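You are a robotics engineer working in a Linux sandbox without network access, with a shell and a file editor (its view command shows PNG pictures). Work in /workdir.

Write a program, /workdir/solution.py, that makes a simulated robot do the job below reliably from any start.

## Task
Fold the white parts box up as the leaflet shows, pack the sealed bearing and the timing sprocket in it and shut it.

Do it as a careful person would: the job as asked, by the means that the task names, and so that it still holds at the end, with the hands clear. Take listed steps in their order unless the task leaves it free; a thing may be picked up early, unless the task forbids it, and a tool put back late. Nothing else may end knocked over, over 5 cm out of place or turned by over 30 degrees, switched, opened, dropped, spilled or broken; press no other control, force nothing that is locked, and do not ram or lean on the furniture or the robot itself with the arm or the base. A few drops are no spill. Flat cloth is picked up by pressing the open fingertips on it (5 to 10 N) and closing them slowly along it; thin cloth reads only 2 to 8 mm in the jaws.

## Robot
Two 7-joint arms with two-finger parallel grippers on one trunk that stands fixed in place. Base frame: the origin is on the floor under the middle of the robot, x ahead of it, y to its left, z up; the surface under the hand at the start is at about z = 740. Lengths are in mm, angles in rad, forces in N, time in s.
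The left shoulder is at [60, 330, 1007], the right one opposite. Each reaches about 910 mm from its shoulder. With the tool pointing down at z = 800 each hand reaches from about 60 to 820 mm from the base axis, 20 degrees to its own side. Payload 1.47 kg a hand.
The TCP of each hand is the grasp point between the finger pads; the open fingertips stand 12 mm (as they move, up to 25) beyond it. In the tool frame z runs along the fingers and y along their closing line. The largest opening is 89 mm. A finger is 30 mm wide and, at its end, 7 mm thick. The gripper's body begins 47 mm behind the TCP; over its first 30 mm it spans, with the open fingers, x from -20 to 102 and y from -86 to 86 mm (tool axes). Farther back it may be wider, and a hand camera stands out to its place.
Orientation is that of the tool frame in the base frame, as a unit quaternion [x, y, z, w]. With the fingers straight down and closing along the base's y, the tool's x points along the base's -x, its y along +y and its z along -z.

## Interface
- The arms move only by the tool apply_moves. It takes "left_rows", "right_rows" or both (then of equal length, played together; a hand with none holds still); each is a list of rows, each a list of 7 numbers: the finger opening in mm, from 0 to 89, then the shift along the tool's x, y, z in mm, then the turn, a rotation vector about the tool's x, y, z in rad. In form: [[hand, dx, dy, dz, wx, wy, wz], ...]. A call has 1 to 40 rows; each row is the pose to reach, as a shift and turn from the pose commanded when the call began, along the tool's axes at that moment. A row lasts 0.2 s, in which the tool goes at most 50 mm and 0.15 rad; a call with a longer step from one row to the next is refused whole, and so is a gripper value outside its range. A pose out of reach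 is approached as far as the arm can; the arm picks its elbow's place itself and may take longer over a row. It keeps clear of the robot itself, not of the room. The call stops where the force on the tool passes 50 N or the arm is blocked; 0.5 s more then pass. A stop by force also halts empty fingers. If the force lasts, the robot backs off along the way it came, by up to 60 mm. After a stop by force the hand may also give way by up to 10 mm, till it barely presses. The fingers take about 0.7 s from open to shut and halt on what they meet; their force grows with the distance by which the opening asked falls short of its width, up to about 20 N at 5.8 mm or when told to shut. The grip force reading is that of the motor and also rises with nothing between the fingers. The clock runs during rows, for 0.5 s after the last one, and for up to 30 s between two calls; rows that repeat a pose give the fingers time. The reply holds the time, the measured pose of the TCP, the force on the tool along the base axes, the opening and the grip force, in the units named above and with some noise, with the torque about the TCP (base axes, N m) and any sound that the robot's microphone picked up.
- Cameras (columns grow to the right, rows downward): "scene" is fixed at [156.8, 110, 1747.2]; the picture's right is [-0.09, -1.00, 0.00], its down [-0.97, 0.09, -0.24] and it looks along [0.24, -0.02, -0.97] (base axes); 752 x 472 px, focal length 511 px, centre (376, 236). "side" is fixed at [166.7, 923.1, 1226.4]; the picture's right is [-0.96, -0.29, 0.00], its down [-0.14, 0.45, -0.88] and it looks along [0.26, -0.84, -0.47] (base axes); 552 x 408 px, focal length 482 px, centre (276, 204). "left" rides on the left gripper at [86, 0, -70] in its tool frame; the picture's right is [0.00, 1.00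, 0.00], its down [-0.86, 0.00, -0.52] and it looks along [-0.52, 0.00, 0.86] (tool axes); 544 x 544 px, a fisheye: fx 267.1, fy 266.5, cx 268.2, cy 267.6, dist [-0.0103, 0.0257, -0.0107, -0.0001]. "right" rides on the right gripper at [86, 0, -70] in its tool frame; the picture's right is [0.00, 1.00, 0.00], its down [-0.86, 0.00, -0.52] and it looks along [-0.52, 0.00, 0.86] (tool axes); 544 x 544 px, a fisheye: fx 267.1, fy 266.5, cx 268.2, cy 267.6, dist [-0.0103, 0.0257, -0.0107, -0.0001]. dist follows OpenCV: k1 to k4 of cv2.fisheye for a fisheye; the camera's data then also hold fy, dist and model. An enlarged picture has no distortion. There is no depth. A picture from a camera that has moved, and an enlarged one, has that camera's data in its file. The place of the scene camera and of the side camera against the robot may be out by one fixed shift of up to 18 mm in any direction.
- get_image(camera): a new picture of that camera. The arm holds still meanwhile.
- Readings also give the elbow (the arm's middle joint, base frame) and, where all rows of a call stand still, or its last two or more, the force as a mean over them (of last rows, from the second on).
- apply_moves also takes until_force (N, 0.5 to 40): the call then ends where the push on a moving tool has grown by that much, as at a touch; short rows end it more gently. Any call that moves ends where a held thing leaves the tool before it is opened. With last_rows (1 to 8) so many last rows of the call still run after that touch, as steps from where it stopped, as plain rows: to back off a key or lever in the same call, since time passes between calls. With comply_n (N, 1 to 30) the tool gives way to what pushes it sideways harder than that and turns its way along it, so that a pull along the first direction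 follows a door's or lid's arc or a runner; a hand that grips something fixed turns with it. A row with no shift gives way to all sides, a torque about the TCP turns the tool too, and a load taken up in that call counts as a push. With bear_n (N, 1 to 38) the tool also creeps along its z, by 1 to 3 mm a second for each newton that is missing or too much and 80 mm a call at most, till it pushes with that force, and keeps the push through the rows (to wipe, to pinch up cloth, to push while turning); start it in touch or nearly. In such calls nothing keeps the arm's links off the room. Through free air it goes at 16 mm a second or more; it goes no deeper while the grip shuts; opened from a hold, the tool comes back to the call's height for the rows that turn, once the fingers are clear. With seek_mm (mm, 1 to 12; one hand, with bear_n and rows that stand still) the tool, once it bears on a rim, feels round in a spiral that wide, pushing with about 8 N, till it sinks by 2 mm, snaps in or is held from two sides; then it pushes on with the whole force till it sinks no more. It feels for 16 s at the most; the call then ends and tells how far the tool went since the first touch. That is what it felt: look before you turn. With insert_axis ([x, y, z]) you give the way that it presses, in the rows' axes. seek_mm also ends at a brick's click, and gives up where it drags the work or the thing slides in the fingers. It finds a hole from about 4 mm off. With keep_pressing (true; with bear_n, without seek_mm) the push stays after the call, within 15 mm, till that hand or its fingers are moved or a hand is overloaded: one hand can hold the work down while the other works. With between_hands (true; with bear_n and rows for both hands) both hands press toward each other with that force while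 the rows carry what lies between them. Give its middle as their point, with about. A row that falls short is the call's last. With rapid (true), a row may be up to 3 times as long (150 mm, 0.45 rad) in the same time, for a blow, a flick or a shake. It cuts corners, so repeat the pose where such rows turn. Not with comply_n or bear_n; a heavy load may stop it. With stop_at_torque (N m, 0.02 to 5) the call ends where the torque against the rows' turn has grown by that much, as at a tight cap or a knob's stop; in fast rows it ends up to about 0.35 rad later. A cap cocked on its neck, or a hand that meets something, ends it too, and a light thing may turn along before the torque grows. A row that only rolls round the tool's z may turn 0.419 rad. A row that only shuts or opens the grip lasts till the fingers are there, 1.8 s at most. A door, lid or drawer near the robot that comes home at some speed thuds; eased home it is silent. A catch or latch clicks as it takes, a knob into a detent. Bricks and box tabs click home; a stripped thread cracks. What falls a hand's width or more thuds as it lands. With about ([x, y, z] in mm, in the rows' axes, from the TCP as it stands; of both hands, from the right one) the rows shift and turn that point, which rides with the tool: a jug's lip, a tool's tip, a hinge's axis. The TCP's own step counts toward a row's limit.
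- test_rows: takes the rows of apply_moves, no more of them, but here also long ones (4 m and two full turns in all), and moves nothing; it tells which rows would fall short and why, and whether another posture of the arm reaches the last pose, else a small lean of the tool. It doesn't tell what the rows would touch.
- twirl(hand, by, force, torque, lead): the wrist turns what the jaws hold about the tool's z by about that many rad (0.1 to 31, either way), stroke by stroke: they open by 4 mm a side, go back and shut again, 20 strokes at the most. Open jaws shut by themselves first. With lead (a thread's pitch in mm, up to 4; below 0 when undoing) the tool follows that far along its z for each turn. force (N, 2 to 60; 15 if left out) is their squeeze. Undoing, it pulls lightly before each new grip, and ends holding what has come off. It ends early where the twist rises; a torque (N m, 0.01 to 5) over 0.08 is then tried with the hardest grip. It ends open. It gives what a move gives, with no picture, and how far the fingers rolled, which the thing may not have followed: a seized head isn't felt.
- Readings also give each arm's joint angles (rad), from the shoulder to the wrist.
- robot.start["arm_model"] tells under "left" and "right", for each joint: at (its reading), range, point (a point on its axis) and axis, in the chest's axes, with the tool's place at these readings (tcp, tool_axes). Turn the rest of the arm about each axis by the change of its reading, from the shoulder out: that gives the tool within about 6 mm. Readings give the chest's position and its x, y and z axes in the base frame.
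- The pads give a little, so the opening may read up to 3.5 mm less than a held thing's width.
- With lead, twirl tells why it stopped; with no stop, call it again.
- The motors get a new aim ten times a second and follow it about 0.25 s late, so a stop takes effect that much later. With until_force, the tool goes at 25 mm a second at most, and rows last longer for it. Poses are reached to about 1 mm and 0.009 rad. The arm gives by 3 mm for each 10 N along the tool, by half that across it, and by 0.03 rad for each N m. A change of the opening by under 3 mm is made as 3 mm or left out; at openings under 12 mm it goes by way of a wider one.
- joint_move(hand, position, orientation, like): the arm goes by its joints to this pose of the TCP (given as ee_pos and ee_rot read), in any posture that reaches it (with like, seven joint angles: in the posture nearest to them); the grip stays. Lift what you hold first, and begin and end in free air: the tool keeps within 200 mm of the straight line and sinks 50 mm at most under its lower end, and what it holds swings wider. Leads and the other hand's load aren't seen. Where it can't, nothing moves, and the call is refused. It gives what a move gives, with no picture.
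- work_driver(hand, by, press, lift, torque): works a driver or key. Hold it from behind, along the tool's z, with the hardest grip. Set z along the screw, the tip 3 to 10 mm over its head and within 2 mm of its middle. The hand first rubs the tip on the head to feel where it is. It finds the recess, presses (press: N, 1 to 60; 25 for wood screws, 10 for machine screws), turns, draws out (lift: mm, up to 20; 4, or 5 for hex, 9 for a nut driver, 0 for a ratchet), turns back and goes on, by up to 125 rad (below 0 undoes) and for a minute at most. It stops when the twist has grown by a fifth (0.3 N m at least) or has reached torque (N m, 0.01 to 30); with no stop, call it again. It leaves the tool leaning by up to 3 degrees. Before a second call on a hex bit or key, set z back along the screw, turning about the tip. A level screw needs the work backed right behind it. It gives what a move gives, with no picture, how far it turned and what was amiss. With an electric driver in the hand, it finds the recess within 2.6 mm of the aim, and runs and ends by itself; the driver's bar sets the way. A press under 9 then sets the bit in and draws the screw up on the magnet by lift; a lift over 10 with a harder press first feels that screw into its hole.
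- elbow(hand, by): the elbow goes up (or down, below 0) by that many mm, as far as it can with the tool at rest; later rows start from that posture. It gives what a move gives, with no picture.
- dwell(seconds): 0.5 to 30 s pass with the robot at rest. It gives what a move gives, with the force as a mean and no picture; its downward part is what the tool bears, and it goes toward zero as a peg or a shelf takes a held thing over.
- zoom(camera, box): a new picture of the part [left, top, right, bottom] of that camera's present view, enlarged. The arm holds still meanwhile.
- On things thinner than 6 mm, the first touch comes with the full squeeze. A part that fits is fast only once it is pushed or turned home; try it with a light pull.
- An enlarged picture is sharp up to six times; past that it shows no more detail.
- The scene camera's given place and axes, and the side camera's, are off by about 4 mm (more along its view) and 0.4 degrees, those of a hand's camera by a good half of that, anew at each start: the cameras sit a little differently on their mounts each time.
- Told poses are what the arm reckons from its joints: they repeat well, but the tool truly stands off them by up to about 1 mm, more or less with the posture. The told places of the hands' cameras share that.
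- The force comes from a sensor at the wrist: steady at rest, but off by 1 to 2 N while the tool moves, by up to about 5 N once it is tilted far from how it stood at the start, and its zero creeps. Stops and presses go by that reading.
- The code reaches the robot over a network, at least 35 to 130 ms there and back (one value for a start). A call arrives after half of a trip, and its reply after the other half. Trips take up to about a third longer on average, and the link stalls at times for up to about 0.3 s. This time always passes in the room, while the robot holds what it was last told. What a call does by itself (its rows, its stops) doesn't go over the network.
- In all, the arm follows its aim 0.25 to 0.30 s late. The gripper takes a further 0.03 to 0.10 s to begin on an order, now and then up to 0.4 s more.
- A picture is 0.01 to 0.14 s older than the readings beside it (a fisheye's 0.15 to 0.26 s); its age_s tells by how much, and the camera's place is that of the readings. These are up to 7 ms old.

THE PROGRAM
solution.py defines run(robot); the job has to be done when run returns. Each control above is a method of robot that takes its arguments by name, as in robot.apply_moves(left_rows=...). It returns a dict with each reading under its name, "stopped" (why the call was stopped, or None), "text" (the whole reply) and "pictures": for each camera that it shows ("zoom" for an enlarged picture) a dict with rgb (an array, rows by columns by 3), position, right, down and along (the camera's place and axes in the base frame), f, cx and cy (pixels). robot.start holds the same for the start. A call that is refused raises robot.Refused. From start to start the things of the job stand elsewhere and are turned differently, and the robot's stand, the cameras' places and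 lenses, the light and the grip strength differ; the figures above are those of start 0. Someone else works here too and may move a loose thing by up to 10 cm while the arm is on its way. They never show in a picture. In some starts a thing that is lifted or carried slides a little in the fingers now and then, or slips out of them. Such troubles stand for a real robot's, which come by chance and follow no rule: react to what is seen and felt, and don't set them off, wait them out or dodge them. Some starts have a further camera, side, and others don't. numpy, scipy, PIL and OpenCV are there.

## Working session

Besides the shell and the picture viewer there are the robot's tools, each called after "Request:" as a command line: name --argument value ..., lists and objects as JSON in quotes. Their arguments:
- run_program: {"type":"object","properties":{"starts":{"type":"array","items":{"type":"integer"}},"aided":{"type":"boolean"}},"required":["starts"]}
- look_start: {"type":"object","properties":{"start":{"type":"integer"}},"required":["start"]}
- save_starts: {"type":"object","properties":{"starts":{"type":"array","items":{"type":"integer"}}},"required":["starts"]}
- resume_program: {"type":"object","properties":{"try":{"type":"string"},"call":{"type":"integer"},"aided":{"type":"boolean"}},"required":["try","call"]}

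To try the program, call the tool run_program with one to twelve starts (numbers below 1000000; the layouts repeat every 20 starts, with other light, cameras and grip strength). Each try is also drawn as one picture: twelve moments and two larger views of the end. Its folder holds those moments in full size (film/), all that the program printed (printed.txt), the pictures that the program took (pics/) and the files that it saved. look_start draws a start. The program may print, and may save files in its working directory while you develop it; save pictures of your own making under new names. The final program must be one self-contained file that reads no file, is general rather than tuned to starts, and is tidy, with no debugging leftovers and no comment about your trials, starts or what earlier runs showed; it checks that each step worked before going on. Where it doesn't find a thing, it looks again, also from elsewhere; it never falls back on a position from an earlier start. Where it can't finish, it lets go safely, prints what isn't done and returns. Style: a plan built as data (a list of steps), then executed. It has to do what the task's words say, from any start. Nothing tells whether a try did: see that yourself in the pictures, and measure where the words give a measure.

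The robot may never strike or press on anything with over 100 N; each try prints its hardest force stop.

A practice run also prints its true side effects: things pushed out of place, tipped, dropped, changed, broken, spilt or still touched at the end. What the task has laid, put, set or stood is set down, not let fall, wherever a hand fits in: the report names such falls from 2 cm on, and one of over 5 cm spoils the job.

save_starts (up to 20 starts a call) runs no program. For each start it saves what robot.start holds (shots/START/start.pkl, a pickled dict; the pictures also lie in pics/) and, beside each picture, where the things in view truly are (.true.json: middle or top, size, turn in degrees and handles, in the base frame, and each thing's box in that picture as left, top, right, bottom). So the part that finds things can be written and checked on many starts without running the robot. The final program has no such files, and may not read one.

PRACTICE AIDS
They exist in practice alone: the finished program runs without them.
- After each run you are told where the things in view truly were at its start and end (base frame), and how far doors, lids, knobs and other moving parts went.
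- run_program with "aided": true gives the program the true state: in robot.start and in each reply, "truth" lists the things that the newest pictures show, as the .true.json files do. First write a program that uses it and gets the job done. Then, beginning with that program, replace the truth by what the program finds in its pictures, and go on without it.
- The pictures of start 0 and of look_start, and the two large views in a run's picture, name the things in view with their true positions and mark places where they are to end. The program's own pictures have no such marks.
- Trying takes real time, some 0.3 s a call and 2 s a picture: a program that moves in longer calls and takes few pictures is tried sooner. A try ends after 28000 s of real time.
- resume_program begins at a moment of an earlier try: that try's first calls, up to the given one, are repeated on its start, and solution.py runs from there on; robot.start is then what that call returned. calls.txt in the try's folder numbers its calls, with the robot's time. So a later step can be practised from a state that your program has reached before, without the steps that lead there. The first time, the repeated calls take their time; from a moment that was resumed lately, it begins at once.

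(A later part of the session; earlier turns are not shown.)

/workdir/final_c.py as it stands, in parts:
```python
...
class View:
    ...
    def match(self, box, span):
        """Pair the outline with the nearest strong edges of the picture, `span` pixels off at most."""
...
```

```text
truly, parts that move: white parts box back wall turns from 90 (shut) to 0 (open) degrees: -0 at the start, -0.1 to 89.6 on the way, 87.6 at the end; white parts box left back ear turns from 90 (shut) to 0 (open) degrees: 0 at the start, -25.9 to 171.8 on the way, 89.4 at the end; white parts box left side turns from 90 (shut) to 0 (open) degrees: 0 at the start, 0 to 145.5 on the way, 89.4 at the end; white parts box lid turns from 90 (shut) to 0 (open) degrees: 0 at the start, -1.7 to 93 on the way, 93 at the end; white parts box left lid wing turns from 90 (shut) to 0 (open) degrees: 0 at the start, 0 to 171.1 on the way, 96.6 at the end; white parts box right back ear turns from 90 (shut) to 0 (open) degrees: 0 at the start, -22.3 to 170.8 on the way, 89.4 at the end; white parts box right side turns from 90 (shut) to 0 (open) degrees: 0 at the start, 0 to 144.2 on the way, 89.4 at the end; white parts box right lid wing turns from 90 (shut) to 0 (open) degrees: 0 at the start, 0 to 172 on the way, 97.5 at the end
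The box is folded, packed and shut.

start 128: the program ran to its end; ended at 1099 s after 604 calls; force stops 0; side effects: none; picture: runs/092_start128/film.png
truly, at the start (base frame, mm): white parts box middle [466.0, 94.0, 741.0], turned 30.0 degrees; sealed bearing middle [449.0, -127.0, 749.0], turned -120.0 degrees; white parts box inside top [466.0, 96.0, 743.0], turned 30.0 degrees; timing sprocket middle [681.0, -139.0, 750.0], turned 62.0 degrees; white parts box back wall middle [407.0, 196.0, 741.0], turned to -0.0 degrees (shut 90.0, open 0.0); white parts box inner wall middle [555.0, -56.0, 741.0], turned to -0.0 degrees (shut 90.0, open 0.0); white parts box right back ear middle [504.0, 252.0, 741.0], turned to 0.0 degrees (shut 90.0, open 0.0); white parts box left back ear middle [311.0, 138.0, 741.0], turned to 0.0 degrees (shut 90.0, open 0.0); white parts box wall top middle [540.0, -32.0, 741.0], turned to -0.0 degrees (shut 90.0, open 0.0); white parts box lid middle [350.0, 292.0, 741.0], turned to 0.0 degrees (shut 90.0, open 0.0); white parts box right side middle [563.0, 151.0, 741.0], turned to -0.0 degrees (shut 90.0, open 0.0); white parts box left side middle [370.0, 38.0, 741.0], turned to 0.0 degrees (shut 90.0, open 0.0); white parts box right lid wing middle [437.0, 347.0, 741.0], turned to 0.0 degrees (shut 90.0, open 0.0); white parts box left front ear middle [429.0, -64.0, 741.0], turned to -0.0 degrees (shut 90.0, open 0.0); white parts box front wall middle [526.0, -7.0, 741.0], turned to -0.0 degrees (shut 90.0, open 0.0); white parts box left lid wing middle [261.0, 243.0, 741.0], turned to 0.0 degrees (shut 90.0, open 0.0)
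truly, at the end (base frame, mm): white parts box middle [483.0, -92.0, 741.0], turned 1.0 degrees; sealed bearing middle [451.0, -92.0, 752.0], turned -49.0 degrees; white parts box inside top [483.0, -90.0, 743.0], turned 1.0 degrees; timing sprocket middle [518.0, -91.0, 753.0], turned 112.0 degrees; white parts box wall top middle [485.0, -180.0, 793.0], turned to 90.2 degrees (shut 90.0, open 0.0); white parts box left front ear middle [428.0, -182.0, 767.0], turned to 89.6 degrees (shut 90.0, open 0.0); white parts box front wall middle [485.0, -184.0, 767.0], turned to 89.4 degrees (shut 90.0, open 0.0); white parts box inner wall middle [485.0, -177.0, 767.0], turned to 89.0 degrees (shut 90.0, open 0.0); white parts box lid flap middle [485.0, -172.0, 768.0], turned to 86.2 degrees (shut 90.0, open 0.0); white parts box lid middle [483.0, -85.0, 791.0], turned to 93.6 degrees (shut 90.0, open 0.0); white parts box left lid wing middle [403.0, -90.0, 771.0], turned to 95.6 degrees (shut 90.0, open 0.0); white parts box left side middle [396.0, -94.0, 767.0], turned to 89.5 degrees (shut 90.0, open 0.0); white parts box right front ear middle [543.0, -179.0, 767.0], turned to 89.6 degrees (shut 90.0, open 0.0); white parts box right lid wing middle [562.0, -86.0, 771.0], turned to 97.5 degrees (shut 90.0, open 0.0); white parts box left back ear middle [423.0, -5.0, 767.0], turned to 89.5 degrees (shut 90.0, open 0.0); white parts box right side middle [570.0, -90.0, 767.0], turned to 89.5 degrees (shut 90.0, open 0.0)
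truly, parts that move: white parts box back wall turns from 90 (shut) to 0 (open) degrees: -0 at the start, -0.1 to 89.7 on the way, 87.6 at the end; white parts box inner wall turns from 90 (shut) to 0 (open) degrees: -0 at the start, -0 to 108 on the way, 89 at the end; white parts box right back ear turns from 90 (shut) to 0 (open) degrees: 0 at the start, -20.1 to 170.3 on the way, 89.5 at the end; white parts box left back ear turns from 90 (shut) to 0 (open) degrees: 0 at the start, -24.9 to 171.6 on the way, 89.5 at the end; white parts box wall top turns from 90 (shut) to 0 (open) degrees: -0 at the start, -0 to 97.9 on the way, 90.2 at the end; white parts box lid turns from 90 (shut) to 0 (open) degrees: 0 at the start, -1.7 to 93.6 on the way, 93.6 at the end; white parts box right side turns from 90 (shut) to 0 (open) degrees: -0 at the start, -0 to 143.5 on the way, 89.5 at the end; white parts box left side turns from 90 (shut) to 0 (open) degrees: 0 at the start, 0 to 145.2 on the way, 89.5 at the end
The box is folded, packed and shut.

start 129: the program ran to its end; ended at 1090 s after 601 calls; force stops 0; side effects: none; picture: runs/092_start129/film.png
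truly, at the start (base frame, mm): white parts box middle [423.0, 107.0, 741.0], turned 28.0 degrees; sealed bearing middle [372.0, -219.0, 749.0], turned -23.0 degrees; white parts box inside top [422.0, 109.0, 743.0], turned 28.0 degrees; timing sprocket middle [550.0, -269.0, 750.0], turned 38.0 degrees; white parts box right side middle [521.0, 160.0, 741.0], turned to -0.0 degrees (shut 90.0, open 0.0); white parts box back wall middle [367.0, 210.0, 741.0], turned to -0.0 degrees (shut 90.0, open 0.0); white parts box right back ear middle [466.0, 263.0, 741.0], turned to 0.0 degrees (shut 90.0, open 0.0); white parts box front wall middle [478.0, 4.0, 741.0], turned to -0.0 degrees (shut 90.0, open 0.0); white parts box left side middle [324.0, 54.0, 741.0], turned to 0.0 degrees (shut 90.0, open 0.0); white parts box right front ear middle [577.0, 57.0, 741.0], turned to -0.0 degrees (shut 90.0, open 0.0); white parts box wall top middle [492.0, -22.0, 741.0], turned to -0.0 degrees (shut 90.0, open 0.0); white parts box left back ear middle [269.0, 157.0, 741.0], turned to 0.0 degrees (shut 90.0, open 0.0); white parts box inner wall middle [505.0, -47.0, 741.0], turned to -0.0 degrees (shut 90.0, open 0.0); white parts box left front ear middle [380.0, -50.0, 741.0], turned to -0.0 degrees (shut 90.0, open 0.0); white parts box lid middle [314.0, 309.0, 741.0], turned to -0.0 degrees (shut 90.0, open 0.0); white parts box right lid wing middle [402.0, 360.0, 741.0], turned to 0.0 degrees (shut 90.0, open 0.0)
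truly, at the end (base frame, mm): white parts box middle [451.0, -92.0, 741.0], turned 1.0 degrees; sealed bearing middle [418.0, -93.0, 752.0], turned 47.0 degrees; white parts box inside top [451.0, -90.0, 743.0], turned 1.0 degrees; timing sprocket middle [485.0, -91.0, 753.0], turned 83.0 degrees; white parts box wall top middle [453.0, -181.0, 793.0], turned to 90.2 degrees (shut 90.0, open 0.0); white parts box left front ear middle [396.0, -182.0, 767.0], turned to 89.6 degrees (shut 90.0, open 0.0); white parts box lid flap middle [453.0, -172.0, 770.0], turned to 86.8 degrees (shut 90.0, open 0.0); white parts box front wall middle [453.0, -184.0, 767.0], turned to 89.4 degrees (shut 90.0, open 0.0); white parts box inner wall middle [453.0, -177.0, 767.0], turned to 89.0 degrees (shut 90.0, open 0.0); white parts box lid middle [451.0, -85.0, 792.0], turned to 92.9 degrees (shut 90.0, open 0.0); white parts box left lid wing middle [371.0, -90.0, 772.0], turned to 95.9 degrees (shut 90.0, open 0.0); white parts box left side middle [364.0, -94.0, 767.0], turned to 89.4 degrees (shut 90.0, open 0.0); white parts box right front ear middle [511.0, -179.0, 767.0], turned to 89.6 degrees (shut 90.0, open 0.0); white parts box right lid wing middle [530.0, -86.0, 772.0], turned to 97.3 degrees (shut 90.0, open 0.0); white parts box right side middle [538.0, -90.0, 767.0], turned to 89.3 degrees (shut 90.0, open 0.0); white parts box left back ear middle [391.0, -5.0, 767.0], turned to 89.4 degrees (shut 90.0, open 0.0)
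truly, parts that move: white parts box right side turns from 90 (shut) to 0 (open) degrees: -0 at the start, -0 to 142.6 on the way, 89.3 at the end; white parts box back wall turns from 90 (shut) to 0 (open) degrees: -0 at the start, -0.1 to 89.6 on the way, 87.6 at the end; white parts box right back ear turns from 90 (shut) to 0 (open) degrees: 0 at the start, -17.8 to 170.2 on the way, 89.4 at the end; white parts box front wall turns from 90 (shut) to 0 (open) degrees: -0 at the start, -0 to 90.7 on the way, 89.4 at the end; white parts box left side turns from 90 (shut) to 0 (open) degrees: 0 at the start, 0 to 144.3 on the way, 89.4 at the end; white parts box right front ear turns from 90 (shut) to 0 (open) degrees: -0 at the start, -17.8 to 172 on the way, 89.6 at the end; white parts box wall top turns from 90 (shut) to 0 (open) degrees: -0 at the start, -0 to 97.7 on the way, 90.2 at the end; white parts box left back ear turns from 90 (shut) to 0 (open) degrees: 0 at the start, -22.6 to 170.4 on the way, 89.4 at the end
The box is folded, packed and shut.
```

View /workdir/runs/092_start120/film.png

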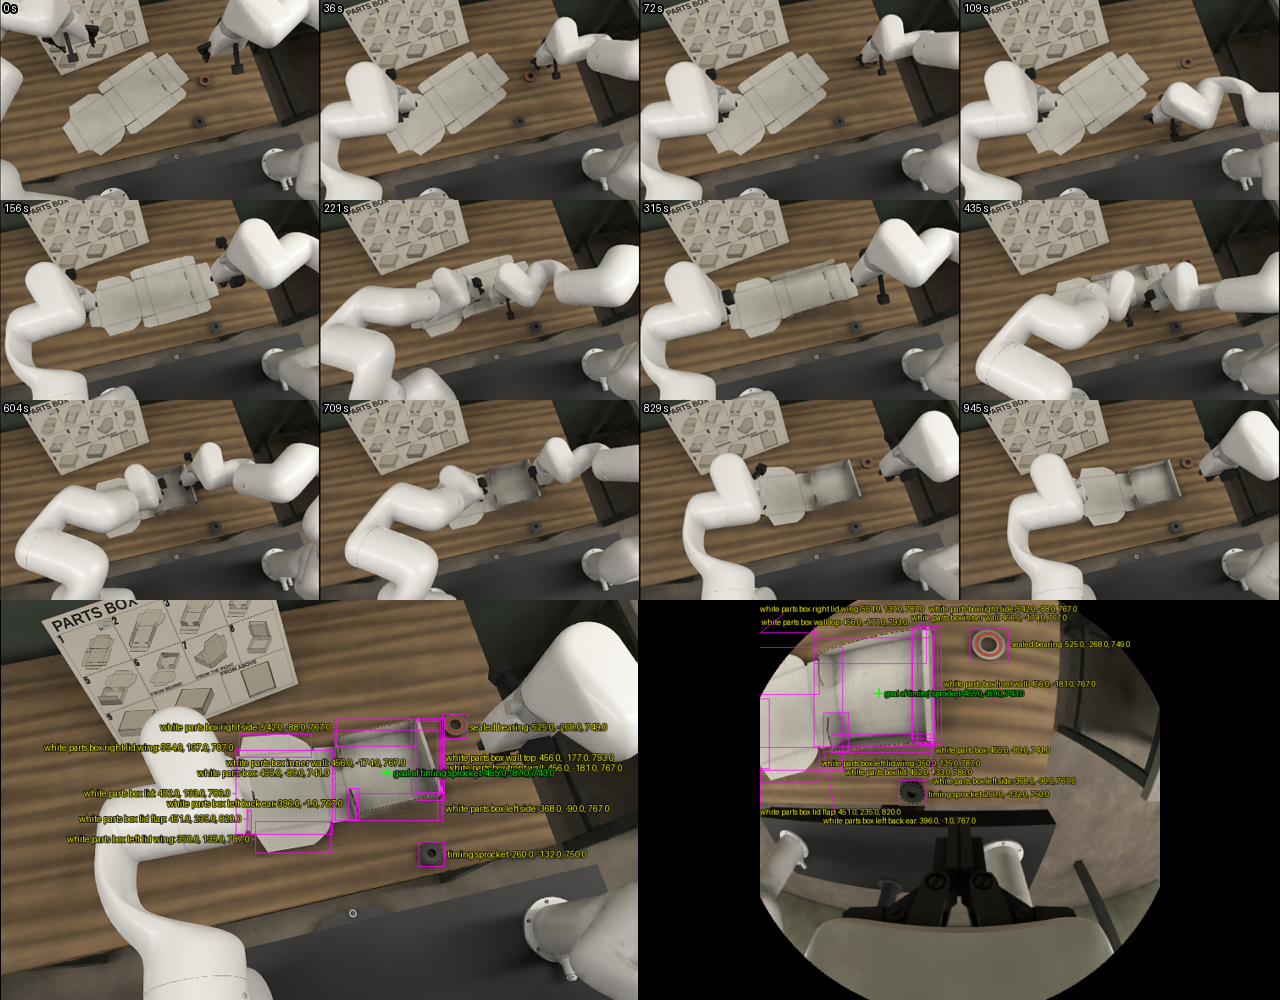

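```bash
cd /workdir; tail -130 runs/092_start120/calls.txt | awk '{printf "%s %s %s; ", $1,$2,substr($4,1,3)}'; echo; ls runs/092_start120/pics | tail -50; cat dev/mk; cat dev/eyes.py
```

```text
407 738.0 app; 408 740.3 app; 409 742.5 app; 410 745.0 app; 411 747.0 app; 412 747.9 app; 413 749.0 app; 414 751.0 app; 415 753.0 app; 416 753.2 get; 417 753.3 get; 418 758.0 app; 419 760.2 app; 420 761.5 app; 421 763.4 joi; 422 764.5 app; 423 766.5 app; 424 769.5 app; 425 769.6 get; 426 769.8 get; 427 771.7 app; 428 773.3 app; 429 775.4 app; 430 776.6 app; 431 779.3 app; 432 780.1 app; 433 781.8 app; 434 783.0 app; 435 784.7 app; 436 785.5 app; 437 786.7 app; 438 789.4 app; 439 791.7 app; 440 793.2 app; 441 793.3 get; 442 793.4 get; 443 798.4 app; 444 800.6 app; 445 801.9 app; 446 803.9 app; 447 807.0 app; 448 807.1 get; 449 807.2 get; 450 809.1 app; 451 810.7 app; 452 812.6 app; 453 813.8 app; 454 816.5 app; 455 817.3 app; 456 819.0 app; 457 820.2 app; 458 821.9 app; 459 822.8 app; 460 823.8 app; 461 826.6 app; 462 828.9 app; 463 830.3 app; 464 830.4 get; 465 830.6 get; 466 835.2 app; 467 837.4 app; 468 838.7 app; 469 840.7 app; 470 843.8 app; 471 843.9 get; 472 844.0 get; 473 845.9 app; 474 847.6 app; 475 849.4 app; 476 850.7 app; 477 853.3 app; 478 854.2 app; 479 855.8 app; 480 857.1 app; 481 858.8 app; 482 859.6 app; 483 860.6 app; 484 863.3 app; 485 865.6 app; 486 867.0 app; 487 867.1 get; 488 867.3 get; 489 872.2 app; 490 874.5 app; 491 875.7 app; 492 877.3 joi; 493 878.4 app; 494 880.4 app; 495 883.5 app; 496 883.6 get; 497 883.7 get; 498 885.6 app; 499 887.3 app; 500 889.4 app; 501 890.8 app; 502 893.5 app; 503 894.3 app; 504 896.0 app; 505 897.2 app; 506 899.0 app; 507 899.9 app; 508 900.9 app; 509 903.6 app; 510 905.8 app; 511 907.5 app; 512 907.6 get; 513 907.9 get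; 514 912.6 app; 515 915.0 app; 516 916.3 app; 517 918.3 app; 518 921.4 app; 519 921.5 get; 520 921.6 get; 521 923.5 app; 522 925.1 app; 523 927.2 app; 524 928.5 app; 525 931.1 app; 526 932.0 app; 527 933.6 app; 528 934.8 app; 529 936.5 app; 530 937.3 app; 531 938.5 app; 532 941.2 app; 533 943.4 app; 534 944.9 app; 535 945.0 get; 536 945.1 get; 
428_right.json
428_right.png
433_right.json
433_right.png
434_left.json
434_left.png
468_left.json
468_left.png
469_right.json
469_right.png
477_left.json
477_left.png
478_right.json
478_right.png
494_left.json
494_left.png
495_right.json
495_right.png
501_left.json
501_left.png
502_right.json
502_right.png
518_left.json
518_left.png
519_right.json
519_right.png
525_left.json
525_left.png
526_right.json
526_right.png
541_left.json
541_left.png
542_right.json
542_right.png
551_left.json
551_left.png
552_right.json
552_right.png
567_left.json
567_left.png
568_right.json
568_right.png
575_left.json
575_left.png
576_right.json
576_right.png
591_left.json
591_left.png
592_right.json
592_right.png
#!/usr/bin/env python3
# mk [-r RUNDIR 'step words'] [NAME=value ...]
import sys,glob,os,pickle,base64
os.chdir('/workdir/dev'); a=sys.argv[1:]; pre='USE_TRUTH=False\nPEEKS=False\n'
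if a and a[0]=='-r':
    st=pickle.load(open(f'/workdir/runs/{a[1]}/state.pkl','rb'))
    k=[x for x in st if a[2] in x][0]; pre+='RESUME=%r\n'%base64.b64encode(pickle.dumps((k,st[k]))).decode(); print(a[1],k,'call',st[k][0]); a=a[3:]
extra=[x for x in a if x.endswith('.py')]
pre+=''.join(x+'\n' for x in a if x not in extra)
open('../solution.py','w').write(''.join(open(f).read() for f in ('core.py','model.py','eyes.py','ops.py','job.py'))+'\n'+pre+''.join(open(f).read() for f in ['dbg.py']+extra))


# ---------------------------------------------------------------- pictures

PARTS = {"bearing": 18.0, "sprocket": 10.0}    # the height at which each part's marks are looked for
WOOD_BLUE = 0.64    # blue over red of the bench, with the card taken as white
GRIPPER_ROW = 283   # the shut fingers show in a wedge below this row of a hand's picture


class Camera:
    """What is learned about a hand's camera: its mount's shift and turn, and how white looks in it."""

    def __init__(self):
        self.mount, self.tint = np.zeros(6), None


class View:
    """A picture from a hand's fisheye camera."""

    def __init__(self, picture, camera):
        self.picture, self.camera, self.mount = picture, camera, camera.mount
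        self.axes = np.array([picture[name] for name in ("right", "down", "along")])
        rgb = cv2.GaussianBlur(np.asarray(picture["rgb"], np.float32), (0, 0), 0.6)
        pixels = rgb[:GRIPPER_ROW].reshape(-1, 3)
        white = pixels[pixels[:, 2] >= np.percentile(pixels[:, 2], 96)].mean(0)
        if camera.tint is None:
            camera.tint = white / white[0]
        self.colours = rgb / (camera.tint * white[0])
        self.whiteness = (self.colours[..., 2] - WOOD_BLUE * self.colours[..., 0]) / (1 - WOOD_BLUE)

    def eye(self):
        return self.picture["position"] + self.mount[:3] @ self.axes

    def project(self, points):
        picture = self.picture
        ray = (points - self.eye()) @ (cv2.Rodrigues(np.radians(self.mount[3:]))[0] @ self.axes).T
        off = np.maximum(np.hypot(ray[..., 0], ray[..., 1]), 1e-9)
        angle = np.arctan2(off, ray[..., 2])
        bent = angle * np.polyval([*picture["dist"][::-1], 1], angle ** 2)
        return ray[..., :2] * (bent / off)[..., None] * (picture["f"], picture["fy"]) + (picture["cx"], picture["cy"])

    def shows(self, pixels):
        u, v = pixels[..., 0], pixels[..., 1]
        middle = np.hypot(u - self.picture["cx"], v - self.picture["cy"])
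        lowest = GRIPPER_ROW + np.clip(1.3 * (abs(u - self.picture["cx"]) - 25), 0, 110)
        return (u > 3) & (u < self.colours.shape[1] - 4) & (v > 3) & (v < lowest) & (middle < 295)

    @staticmethod
    def read(image, pixels):
        return cv2.remap(image, pixels.astype(np.float32), None, cv2.INTER_LINEAR, borderMode=cv2.BORDER_REPLICATE)

    def outline(self, box):
        """The edge points at which white card should end here: their numbers, pixels and outward normals."""
        points, tangents = box.edges()
        pixels, eye = self.project(points), self.eye()
        index = np.flatnonzero(self.shows(pixels))
        points, pixels = points[index], pixels[index]
        aside = np.cross(points - eye, tangents[index])
        aside /= np.linalg.norm(aside, axis=1)[:, None]
        depth, white = (np.reshape(each, (3, -1)) for each in
                        box.cast(eye, np.vstack([points, points - 1.2 * aside, points + 1.2 * aside])))
        keep = (depth[0] > 0.997) & (white[1] != white[2])
        along = self.project(points + tangents[index]) - pixels
        normals = along[:, ::-1] * (1, -1) / np.linalg.norm(along, axis=1)[:, None]
        normals *= (np.sign(np.sum(normals * (self.project(points + aside) - pixels), 1)) * (2 * white[1] - 1))[:, None]
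        return index[keep], pixels[keep], normals[keep]

    def drops(self, pixels, normals, offsets):
        """How much the whiteness falls across each edge point, at these offsets along its normal."""
        if not len(pixels):
            return np.zeros((0, len(offsets)))
        places = pixels[:, None] + normals[:, None] * offsets[:, None]
        ahead, beside = 1.1 * normals[:, None], normals[:, None, ::-1] * (1, -1)
        inside, outside = (np.mean([self.read(self.whiteness, places + side * ahead + step * beside)
                                    for step in (-1.3, 0, 1.3)], 0) for side in (-1, 1))
        return (inside - outside) / (np.maximum(np.maximum(inside, outside), 0) + 0.25)

    def match(self, box, span):
        """Pair the outline with the nearest strong edges of the picture, `span` pixels off at most."""
        index, pixels, normals = self.outline(box)
        offsets = np.arange(-span, span + 0.1, 0.25)
        drops = self.drops(pixels, normals, offsets)
        best = (drops * (1 - 0.4 * (offsets / span) ** 2)).argmax(1)
        keep = drops[np.arange(len(best)), best] > 0.18
        return index[keep], (pixels + normals * offsets[best][:, None])[keep], normals[keep]


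def refine(views, box, spans, loose=(), calibrate=False):
    """Fit the box's place and folds (mainly the loose ones), or else its place and the cameras' mounts."""
    mounts = list({view.camera: view.mount for view in views}.values()) if calibrate else []
    free = 3 if calibrate else len(NAMES) + 2
    guess = np.r_[box.numbers()[:free], np.zeros(6 * len(mounts))]
    slack = np.r_[[100.0] * 3, [6.0 if name in loose else 0.6 for name in NAMES[1:free - 2]],
                  np.tile([2.0] * 3 + [0.3] * 3, len(mounts))]
    numbers = np.concatenate([box.numbers()[:free], *mounts])

    def placed(numbers):
        for mount, values in zip(mounts, numbers[free:].reshape(-1, 6)):
            mount[:] = values
        return Box.of(np.r_[numbers[:free], box.numbers()[free:]])

    def misses(numbers):
        points = placed(numbers).edges()[0]
        return np.concatenate([np.sum((view.project(points[index]) - pixels) * normals, 1)
                               for view, (index, pixels, normals) in zip(views, matches)])

    for span in spans:
        matches = [view.match(placed(numbers), span) for view in views]
        miss = misses(numbers)
        jacobian = np.column_stack([misses(numbers + step) - miss for step in np.eye(len(numbers)) / 100]) * 100
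        step = np.zeros(len(numbers))
        for width in (span, span / 2, span / 4, span / 4):
            weighted = jacobian.T / (1 + ((miss + jacobian @ step) / width) ** 2)
            step = np.linalg.solve(weighted @ jacobian + np.diag(slack ** -2),
                                   (guess - numbers) / slack ** 2 - weighted @ miss)
        numbers = numbers + step
        numbers[3:free] = np.maximum(numbers[3:free], LEAST_FOLDS[:free - 3])
    return placed(numbers)


def evidence(views, box, span=0.8):
    """For every edge point that should show: its panel, and how many pixels off it does show (inf if not)."""
    owners, misses, offsets = [], [], np.arange(-span, span + 0.1, 0.8)
    for view in views:
        index, pixels, normals = view.outline(box)
        owners.append(OWNER[index])
        misses.append(np.where(view.drops(pixels, normals, offsets) > 0.18, abs(offsets), np.inf).min(1))
    return np.concatenate(owners), np.concatenate(misses)


def agreement(views, box):
    """The share of the box's outline that the pictures bear out."""
    misses = evidence(views, box)[1]
    return np.isfinite(misses).sum() / max(len(misses), 100)


def bench_grid(middle, half, step, z):
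    x, y = (np.arange(-size, size + 1, step) + centre for centre, size in zip(middle, half))
    return np.stack(np.meshgrid(x, y, [z], indexing="ij"), -1)[:, :, 0]


def from_above(view, grid):
    """The picture's colours on a level grid, and where it shows that grid."""
    pixels = view.project(grid)
    return view.read(view.colours, pixels), view.shows(pixels)


def is_card(colours):
    return (colours[..., 2] > 0.82 * colours[..., 0]) & (colours[..., 2] > 0.45)


def is_wood(colours):
    return (abs(colours[..., 2] / (colours[..., 0] + 0.01) - WOOD_BLUE) < 0.09) & (colours[..., 0] > 0.22)


def search(views, box, reach, turn):
    """Find the box within `reach` mm and `turn` degrees by the shape of its white area."""
    step, half = 4, 400
    middle = box.origin[:2]
    near, wide = (bench_grid(middle, (size, size), step, TABLE_Z + CARD) for size in (half, half + reach))
    turns, scores = np.arange(-turn, turn + 1, 3), 0
    for view in views:
        colours, shown = from_above(view, wide)
        seen = (np.where(is_card(colours), 1, -1) * shown).astype(np.float32)
        shape = np.isfinite(box.cast(view.eye(), near.reshape(-1, 3))[0]).reshape(near.shape[:2]).astype(np.float32)
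        shape = 2 * shape - cv2.dilate(shape, np.ones((11, 11)))
        pivot = (half / step, half / step)
        scores += np.array([cv2.matchTemplate(seen, cv2.warpAffine(
            shape, cv2.getRotationMatrix2D(pivot, float(angle), 1), shape.shape), cv2.TM_CCORR) for angle in turns])
    best, row, column = np.unravel_index(scores.argmax(), scores.shape)
    return Box(*(middle - reach + step * vec(row, column)), box.yaw + turns[best], box.folds)


def judge(views, place):
    """A measure of how well a box at about this place explains the pictures, by its edges and its area."""
    grid = bench_grid(place.point((0, 80, 0))[:2], (200, 340), 6, TABLE_Z)
    cells = []
    for view in views:
        colours, shown = from_above(view, grid)
        worth = (1.0 * is_card(colours) - is_wood(colours)) * shown
        cells.append((view.eye(), grid[worth != 0], worth[worth != 0]))

    def merit(box):
        edges = np.sum(np.maximum(1 - evidence(views, box, 2.4)[1] / 4, -0.5))
        return edges + sum(worth @ np.isfinite(box.cast(eye, points)[0]) for eye, points, worth in cells)
    return merit


def track(views, box, before, after):
    """The box as the pictures show it, or None. Some folds may be anywhere from `before` to `after`."""
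    def fitted(boxes, loose):
        return [refine(views, box, (10, 6, 4, 2.5, 2, 2), loose) for box in boxes]
    ends = [box.folded(after), box] if after else [box]
    places = fitted(ends, ())
    if max(agreement(views, place) for place in places) < 0.7:
        places += fitted([search(views, end, 140, 30) for end in ends], ())
    place = max(places, key=lambda place: np.isfinite(evidence(views, place)[1]).sum())
    merit = judge(views, place)
    way = [place.folded({name: before[name] + share * (after[name] - before[name]) for name in after})
           for share in np.linspace(0, 1, 16 * bool(after))]
    found = max(fitted([place.folded(end.folds) for end in ends] + sorted(way, key=merit)[-2:], after), key=merit)
    return found if agreement(views, found) > 0.7 else None


def ring(inner, outer, step):
    """A kernel that takes the mean between two radii."""
    reach = np.arange(-40, 40 + step / 2, step)
    radius = np.hypot(*np.meshgrid(reach, reach))
    kernel = ((radius >= inner) & (radius <= outer)).astype(np.float32)
    return kernel / kernel.sum()


def likeness(view, name, grid, step, box):
    """How much each point of the grid looks like the middle of the part, and how well it is seen."""
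    colours, shown = from_above(view, grid)
    coarse = grid[::4, ::4]
    unhidden = np.float32(box.cast(view.eye(), coarse.reshape(-1, 3))[0] > 1).reshape(coarse.shape[:2])
    red, green, blue = np.moveaxis(colours, -1, 0)

    def mean(image, inner, outer):
        return cv2.filter2D(image.astype(np.float32), -1, ring(inner, outer, step))
    seal = (red - 1.84 * green + 0.84 * blue) * 5    # the bearing's red seal; nil for wood and for grey
    score = (mean(seal, 13, 20) - np.maximum(mean(seal, 0, 8), mean(seal, 26, 32))) / (mean(red, 31, 39) + 0.05)
    if name == "sprocket":
        dark = np.clip((blue / (red + 0.01) - 0.7) / 0.2, 0, 1) * np.clip((0.6 - red) / 0.15, 0, 1)
        score = mean(dark, 0, 23) - 1.5 * mean(dark, 31, 39) - np.clip(score, 0, 1)
    unhidden = mean(cv2.resize(unhidden, shown.shape[::-1]), 0, 25)
    return score, (mean(shown, 0, 30) > 0.97) * ((unhidden + 0.1) / np.linalg.norm(grid - view.eye(), axis=-1)) ** 4


def find_part(views, name, middle, half, box, bench):
    """The part's middle, if it lies within `half` of `middle` and on the bench, or else None."""
    step = 2
    grid = bench_grid(middle, np.add(half, 40), step, TABLE_Z + PARTS[name] + 1)
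    scores, weights = np.moveaxis([likeness(view, name, grid, step, box) for view in views], 1, 0)
    score = np.sum(scores * weights, 0) / (np.sum(weights, 0) + 1e-30) * np.all(abs(grid[..., :2] - middle) <= half, -1)
    score *= bench.read(bench.inside, grid) > 5
    best = np.unravel_index(score.argmax(), score.shape)
    SCORES[name] = score[best], (score * (np.linalg.norm(grid - grid[best], axis=-1) > 45)).max()
    if score[best] < 0.5:
        return None
    return grid[(score > 0.85 * score[best]) & (np.linalg.norm(grid - grid[best], axis=-1) < 15)].mean(0)[:2]


class Bench:
    """A map of the bench: how far each point lies inside its rim, and from what stands on it."""

    STEP = 4

    def __init__(self, views, box):
        self.grid = bench_grid((500, 0), (440, 720), self.STEP, TABLE_Z)
        wood, seen = np.zeros((2, *self.grid.shape[:2]), bool)
        for view in views:
            colours, shown = from_above(view, self.grid)
            wood |= shown & is_wood(cv2.blur(colours, (2, 2)))
            seen |= shown
        wood = cv2.morphologyEx(wood.astype(np.uint8), cv2.MORPH_OPEN, np.ones((5, 5)))
        _, labels, stats, _ = cv2.connectedComponentsWithStats(wood)
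        wood = (stats[:, cv2.CC_STAT_AREA] > 1500)[labels] & (wood > 0)
        top = cv2.fillConvexPoly(np.zeros(wood.shape, np.uint8), cv2.convexHull(cv2.findNonZero(np.uint8(wood))), 1)
        other = top & np.uint8(seen & ~wood & (box.distance(self.grid) > 14))
        _, labels, stats, _ = cv2.connectedComponentsWithStats(cv2.morphologyEx(other, cv2.MORPH_OPEN, np.ones((9, 9))))
        taken = np.uint8((stats[:, cv2.CC_STAT_AREA] > 700)[labels] & (labels > 0))
        self.inside = self.distance(top) - self.distance(1 - top)
        self.room = self.distance(1 - taken)

    def distance(self, mask):
        return cv2.distanceTransform(mask, cv2.DIST_L2, 5) * self.STEP

    def read(self, layer, points):
        cells = np.rint((points[..., :2] - self.grid[0, 0, :2]) / self.STEP).astype(int)
        return layer[tuple(np.moveaxis(np.clip(cells, 0, np.array(layer.shape) - 1), -1, 0))]
```

```bash
cd /workdir/dev; ./mk "UNTIL='fold the near wing'" "ATTEMPTS=2"; cat model.py
```

```text
# ---------------------------------------------------------------- the blank

CARD = 3.0


def paired(name, parent, hinge, out, outline):
    """The panel on the robot's side of the box and its mirror image on the far side."""
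    return {f"{where} {name}": (parent.format(where), vec(*hinge) * (side, 1), vec(*out) * (side, 1),
                                np.array(outline) * (side, 1)) for where, side in SIDES.items()}


def centred(parent, hinge, out, half):
    """A panel on the box's middle line, from the half of its outline with x > 0."""
    return parent, vec(0, hinge), vec(0, out), np.array(half + [(-x, y) for x, y in half[::-1]])


SIDES = {"near": -1, "far": 1}
EAR = [(90.5, 88.3), (136.5, 88.3), (136.5, 128.3), (126.5, 148.3), (90.5, 148.3)]
WING = [(82, 150), (97, 157), (111, 171), (125.5, 200), (125.5, 294), (82, 311.5)]

# Panel: its parent, a point of its hinge, the way from the hinge into it, its flat outline.
PANELS = {
    "floor": centred(None, 0, 1, [(86.5, -91.5), (86.5, 91.5)]),
    **paired("side", "floor", (86.5, 0), (1, 0), [(86.5, -88.3), (138, -88.3), (138, 88.3), (86.5, 88.3)]),
    **paired("front ear", "{} side", (0, -88.3), (0, -1), [(x, -y) for x, y in EAR]),
    **paired("back ear", "{} side", (0, 88.3), (0, 1), EAR),
    "front wall": centred("floor", -91.5, -1, [(88.5, -91.5), (88.5, -142.6)]),
    "wall top": centred("front wall", -142.6, -1, [(84.5, -142.6), (84.5, -149.5)]),
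    "inner wall": centred("wall top", -149.5, -1, [(84, -149.5), (81.5, -200)]),
    "back wall": centred("floor", 91.5, 1, [(87.5, 91.5), (87.5, 142.6)]),
    "lid": centred("back wall", 142.6, 1, [(83, 142.6), (83, 316)]),
    **paired("wing", "lid", (82, 0), (1, 0), WING),
    "flap": centred("lid", 316, 1, [(78, 316), (66, 360)]),
}

NAMES = list(PANELS)
LEAST_FOLDS = [-35.0 if "ear" in name or name == "lid" else 0.0 for name in NAMES[1:]]    # these can hang backward


def is_fold(name, a, b):
    """Whether this edge of the panel is a crease rather than a cut."""
    lines = [(hinge, out) for other, (parent, hinge, out, _) in PANELS.items() if parent and name in (parent, other)]
    return any(abs((a - hinge) @ out) < 1.5 and abs((b - hinge) @ out) < 1.5 for hinge, out in lines)


class Slab:
    """One flat panel as a solid: its bounding planes, and points along its edges."""

    def __init__(self, name):
        outline = PANELS[name][3]
        normals, offsets, white, points, tangents = [UP, -UP], [CARD, 0.0], [True, True], [], []
        for a, b in zip(outline, np.roll(outline, -1, axis=0)):
            length = np.linalg.norm(b - a)
            tangent = np.r_[b - a, 0] / length
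            normal = np.cross(tangent, UP)
            normal *= np.sign(normal[:2] @ (a - outline.mean(0)))
            normals.append(normal)
            offsets.append(normal[:2] @ a)
            white.append(is_fold(name, a, b))
            for far in np.arange(length % 6 / 2 + 3, length, 6):
                points += [np.r_[a, height] + far * tangent for height in (0, CARD)]
                tangents += [tangent] * 2
        self.normals, self.offsets, self.white = np.array(normals), np.array(offsets), np.array(white)
        self.points, self.tangents = np.array(points), np.array(tangents)


SLABS = [Slab(name) for name in NAMES]
OWNER = np.concatenate([[index] * len(slab.points) for index, slab in enumerate(SLABS)])


class Box(Frame):
    """Where the blank lies and how far each of its panels is folded, in degrees."""

    def __init__(self, x, y, yaw, folds=None):
        super().__init__(x, y, yaw)
        self.folds = {name: 0.0 for name in NAMES[1:]} | (folds or {})

    def numbers(self):
        return vec(*self.origin[:2], self.yaw, *self.folds.values())

    @staticmethod
    def of(numbers):
        return Box(*numbers[:3], dict(zip(NAMES[1:], numbers[3:])))

    def folded(self, folds):
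        return Box(*self.origin[:2], self.yaw, self.folds | folds)

    def placings(self):
        """Each panel's turn and shift from the flat drawing to the base frame."""
        placed = {NAMES[0]: (self.axes, self.origin)}
        for name, angle in self.folds.items():
            parent, hinge, out, _ = PANELS[name]
            turn, shift = placed[parent]
            fold = cv2.Rodrigues(np.radians(angle) * vec(out[1], -out[0], 0))[0]
            pivot = vec(*hinge, CARD / 2)
            placed[name] = turn @ fold, shift + turn @ (pivot - fold @ pivot)
        return list(placed.values())

    def edges(self):
        """Points along all edges, and the edges' directions there."""
        placed = list(zip(SLABS, self.placings()))
        return (np.vstack([slab.points @ turn.T + shift for slab, (turn, shift) in placed]),
                np.vstack([slab.tangents @ turn.T for slab, (turn, _) in placed]))

    def distance(self, points):
        """About how far these points lie outside the flat blank, seen from above."""
        flat = self.local(points)[..., :2]
        return np.min([(flat @ slab.normals[2:, :2].T - slab.offsets[2:]).max(-1) for slab in SLABS], 0)

    def cast(self, eye, targets):
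        """Where the rays from the eye first meet the card (1 at the target), and if it is white there."""
        depth, white = np.full(len(targets), np.inf), np.zeros(len(targets), bool)
        for slab, (turn, shift) in zip(SLABS, self.placings()):
            normals = slab.normals @ turn.T
            slope = (targets - eye) @ normals.T + 1e-12
            cross = (slab.offsets - normals @ (eye - shift)) / slope
            entries = np.where(slope < 0, cross, -np.inf)
            entry = entries.max(1)
            hit = (entry < np.where(slope > 0, cross, np.inf).min(1)) & (entry < depth)
            depth[hit], white[hit] = entry[hit], slab.white[entries[hit].argmax(1)]
        return depth, white
```

Request:
run_program --starts '[120]' --aided true

```text
start 120: the program ran to its end; ended at 810 s after 454 calls; force stops 0; side effects: none; picture: runs/093_start120/film.png
truly, at the start (base frame, mm): white parts box middle [485.0, 130.0, 741.0], turned 24.0 degrees; sealed bearing middle [465.0, -147.0, 749.0], turned -23.0 degrees; white parts box inside top [484.0, 132.0, 743.0], turned 24.0 degrees; timing sprocket middle [294.0, -72.0, 750.0], turned 38.0 degrees; leaflet middle [767.0, 273.0, 873.0], turned -80.0 degrees; white parts box right back ear middle [540.0, 282.0, 741.0], turned to 0.0 degrees (shut 90.0, open 0.0); white parts box right side middle [588.0, 175.0, 741.0], turned to 0.0 degrees (shut 90.0, open 0.0); white parts box right lid wing middle [485.0, 384.0, 741.0], turned to 0.0 degrees (shut 90.0, open 0.0); white parts box left front ear middle [429.0, -22.0, 741.0], turned to -0.0 degrees (shut 90.0, open 0.0); white parts box back wall middle [438.0, 238.0, 741.0], turned to -0.0 degrees (shut 90.0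, open 0.0); white parts box inner wall middle [555.0, -30.0, 741.0], turned to 0.0 degrees (shut 90.0, open 0.0); white parts box lid middle [393.0, 340.0, 741.0], turned to 0.0 degrees (shut 90.0, open 0.0); white parts box wall top middle [544.0, -4.0, 741.0], turned to -0.0 degrees (shut 90.0, open 0.0); white parts box front wall middle [532.0, 23.0, 741.0], turned to -0.0 degrees (shut 90.0, open 0.0); white parts box right front ear middle [635.0, 68.0, 741.0], turned to -0.0 degrees (shut 90.0, open 0.0); white parts box left side middle [382.0, 85.0, 741.0], turned to 0.0 degrees (shut 90.0, open 0.0)
truly, at the end (base frame, mm): white parts box middle [455.0, -89.0, 741.0], turned 1.0 degrees; sealed bearing middle [525.0, -269.0, 749.0], turned -23.0 degrees; white parts box inside top [455.0, -88.0, 743.0], turned 1.0 degrees; timing sprocket middle [271.0, -192.0, 750.0], turned 38.0 degrees; white parts box lid flap middle [450.0, 231.0, 829.0], turned to 0.3 degrees (shut 90.0, open 0.0); white parts box left lid wing middle [350.0, 132.0, 792.0], turned to 0.0 degrees (shut 90.0, open 0.0); white parts box wall top middle [456.0, -178.0, 793.0], turned to 89.9 degrees (shut 90.0, open 0.0); white parts box left front ear middle [399.0, -179.0, 767.0], turned to 89.6 degrees (shut 90.0, open 0.0); white parts box lid middle [452.0, 131.0, 791.0], turned to -1.2 degrees (shut 90.0, open 0.0); white parts box front wall middle [456.0, -181.0, 767.0], turned to 89.4 degrees (shut 90.0, open 0.0); white parts box inner wall middle [456.0, -174.0, 767.0], turned to 89.3 degrees (shut 90.0, open 0.0); white parts box left side middle [368.0, -91.0, 767.0], turned to 89.6 degrees (shut 90.0, open 0.0); white parts box right front ear middle [514.0, -177.0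, 767.0], turned to 89.6 degrees (shut 90.0, open 0.0); white parts box right lid wing middle [554.0, 135.0, 792.0], turned to 0.1 degrees (shut 90.0, open 0.0); white parts box left back ear middle [396.0, -2.0, 767.0], turned to 88.8 degrees (shut 90.0, open 0.0); white parts box right side middle [542.0, -88.0, 767.0], turned to 89.4 degrees (shut 90.0, open 0.0)
truly, parts that move: white parts box right back ear turns from 90 (shut) to 0 (open) degrees: 0 at the start, -18.6 to 169.3 on the way, 87.5 at the end; white parts box right side turns from 90 (shut) to 0 (open) degrees: 0 at the start, 0 to 142.9 on the way, 89.4 at the end; white parts box right lid wing turns from 90 (shut) to 0 (open) degrees: 0 at the start, 0 to 0.1 on the way, 0.1 at the end; white parts box left front ear turns from 90 (shut) to 0 (open) degrees: -0 at the start, -23 to 169.6 on the way, 89.6 at the end; white parts box back wall turns from 90 (shut) to 0 (open) degrees: -0 at the start, -0.1 to 89.7 on the way, 21.9 at the end; white parts box inner wall turns from 90 (shut) to 0 (open) degrees: 0 at the start, 0 to 107.1 on the way, 89.3 at the end; white parts box lid turns from 90 (shut) to 0 (open) degrees: 0 at the start, -1.8 to 0.4 on the way, -1.2 at the end; white parts box wall top turns from 90 (shut) to 0 (open) degrees: -0 at the start, -0 to 97.7 on the way, 89.9 at the end
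TROUBLE fold the near wing : the finger stands on the card instead of beside it
TROUBLE fold the near wing : the finger stands on the card instead of beside it
Could not fold the near wing: the finger stands on the card instead of beside it.
Not done: fold the near wing
```

```bash
cd /workdir; cp final_c.py solution.py; md5sum solution.py; cd dev; ./lg 093_start120 'slide the lid' 'END' 200; grep -h ' bench ' ../runs/093_start120/log.txt
```

```text
21cd998116868430c6e723c099baf69a  solution.py
== slide the lid within easy reach t=625 call=344
 confirm 0.94 moved 1.1
 bear [-2.9 -1.8 1.8] [-1.2 1.4 2. ]
 bear [-1.5 -2. 1.2] [-1.9 -0.2 2.7]
 bear [0.1 -0.9 1.8] [-0.8 1.2 0.6]
 true [455.6 -89.1 1.1] F=89 T=90 I=89 b[65.9 -181.2 9. ] s[-186.5 -99.3 10. ] tilt 0
 seen [455.4 -90.5 1. ] F=90 T=85 I=87 agree 0.99
 VISION ERR [-0.1 -1.3 -0.1] {'T': -5}
 parts b[65. -179.7] s[-188.6 -99.3] []
== fold the back wall t=654 call=363
 confirm 0.86 moved 1.3
 bear [-5.5 4.9 5.6]
 bear [-5.7 4.9 5.4]
 bear [-4. 3.1 4.3]
 bench 0.5 [0.9 7.1]
 feel 5.0 1.5 [189.9 1.7] [-0.1 0. ]
 feel 2.0 1.3 [186.6 0.9] [0.1 0.2]
 feel -1.5 1.8 [183.8 1.5] [2.8 0.2]
 touch [183.8 1.5] [2.8 0.2]
 seat [183.8 0.5] [4.6 3.2]
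 bear [-1. 2.1 -0.6]
 bear [0.2 -1.8 1.2]
 bear [-0. 0.6 -0.7]
 bite [183.6 0.5] [5.1 2.7]
 seat [183.3 0.5] [3.9 2.7]
 bear [-0.5 2.3 -1.2]
 bear [-0.4 -1.6 1.3]
 bear [-0.5 0.2 1. ]
 bite [183.1 0.6] [6.2 1. ]
 prise -1.4 [133.2 124.9] [7.4 4.9]
 swing 50 181.9 6.3 [117.6 140.4] [5.2 3.9]
 swing 62 181.9 6.6 [85.8 162.3] [4. 5.3]
 swing 76 182.0 7.3 [44.8 178.7] [2.9 6.8]
 swing 90 182.3 7.2 [-0.2 184.9] [0.9 7.2]
 swing 76 182.5 6.5 [44.7 178.7] [2.2 6.2]
 swing 62 182.7 6.1 [85.6 162.4] [3.1 5.2]
 swing 48 182.7 4.7 [121.9 136.9] [3.3 3.3]
 swing 36 182.4 5.7 [147.2 108.3] [4.5 3.5]
 clear | L [0.1 123.3 12.1] F[1.5 -2.1 23.8] w0 R [-0.9 -115.2 70.3] F[0. 0. 0.1] w0 |
 true [454.7 -89.1 0.7] F=89 T=90 I=89 B?25 L=-2 b[68.1 -180.7 9. ] s[-184.9 -100.7 10. ] tilt 0
 seen [454.9 -90.6 0.8] F=90 T=85 I=87 B=25 L=-1 agree 1.00
 VISION ERR [0.2 -1.5 0.1] {'T': -5}
 parts b[66. -180.] s[-187.2 -99.5] []
== fold the near wing t=734 call=406
 confirm 0.93 moved 1.5
 bear [-5.5 -7.1 1.3]
 bear [-3.4 -3.8 3.6]
 bench 2.2 [3.3 11.8]
TROUBLE fold the near wing : the finger stands on the card instead of beside it
 true [454.7 -89.4 0.7] F=89 T=90 I=89 B?25 L=-1 b[68.1 -180.4 9. ] s[-184.9 -100.4 10. ] tilt 0
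 seen [454.2 -90.7 0.8] F=90 T=85 I=87 B=24 L=-2 W-=-3 agree 1.00
 VISION ERR [-0.5 -1.3 0.1] {'T': -5}
 parts b[66.8 -179.9] s[-187.3 -99.7] []
 confirm 0.90 moved 1.4
 bear [-3.4 -5.7 0.6]
 bear [-2. -2.1 1.7]
 bench 2.3 [3.2 12.3]
TROUBLE fold the near wing : the finger stands on the card instead of beside it
 true [454.7 -89.4 0.7] F=89 T=90 I=89 B?24 L=-1 b[68.1 -180.4 9. ] s[-184.9 -100.4 10. ] tilt 0
 seen [454.3 -90.8 0.8] F=90 T=85 I=87 B=23 L=-2 W-=-3 agree 0.99
 VISION ERR [-0.4 -1.4 0.1] {'T': -5}
 parts b[66.8 -179.1] s[-187.3 -99.4] []
END t= 809.7
   bench 0.5 [1.  4.8]
   bench 0.4 [-1.   3.3]
   bench 0.6 [0.  4.8]
   bench 0.5 [0.9 7.1]
   bench 2.2 [ 3.3 11.8]
   bench 2.3 [ 3.2 12.3]
```

```bash
cd /workdir; python3 - <<'E'
import glob,re,collections,numpy as np
st=collections.defaultdict(list)
for f in sorted(glob.glob('runs/0[6-9]*/log.txt')):
    step=''
    for l in open(f):
        if l.startswith('=='): step=l[3:].split(' t=')[0]
        m=re.match(r'\s+bench (\S+) \[\s*(\S+)\s+(\S+?)\s*\]',l)
        if m: st[step].append((float(m[1]),float(m[3]),f.split('/')[1]))
for k,v in st.items():
    b=np.array([x[0] for x in v]); print(k,len(v),np.percentile(b,[0,5,50,95,100]).round(1),[x for x in v if x[0]>1.5][:14])
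E
```

```text
fold the near side 88 [-2.4 -1.8  0.3  0.6  0.6] []
fold the far side 57 [-1.2 -0.9  0.3  0.6  1.2] []
raise the front wall 61 [-0.6 -0.5  0.2  0.6  0.8] []
fold the back wall 46 [-0.5 -0.3  0.3  0.6  0.9] []
fold the near wing 47 [-0.4  0.   0.4  0.9  2.3] [(2.2, 11.8, '093_start120'), (2.3, 12.3, '093_start120')]
fold the far wing 45 [-1.  -0.1  0.4  1.   1.2] []
fold the flap 45 [-0.6  0.   0.3  1.   1.1] []
```

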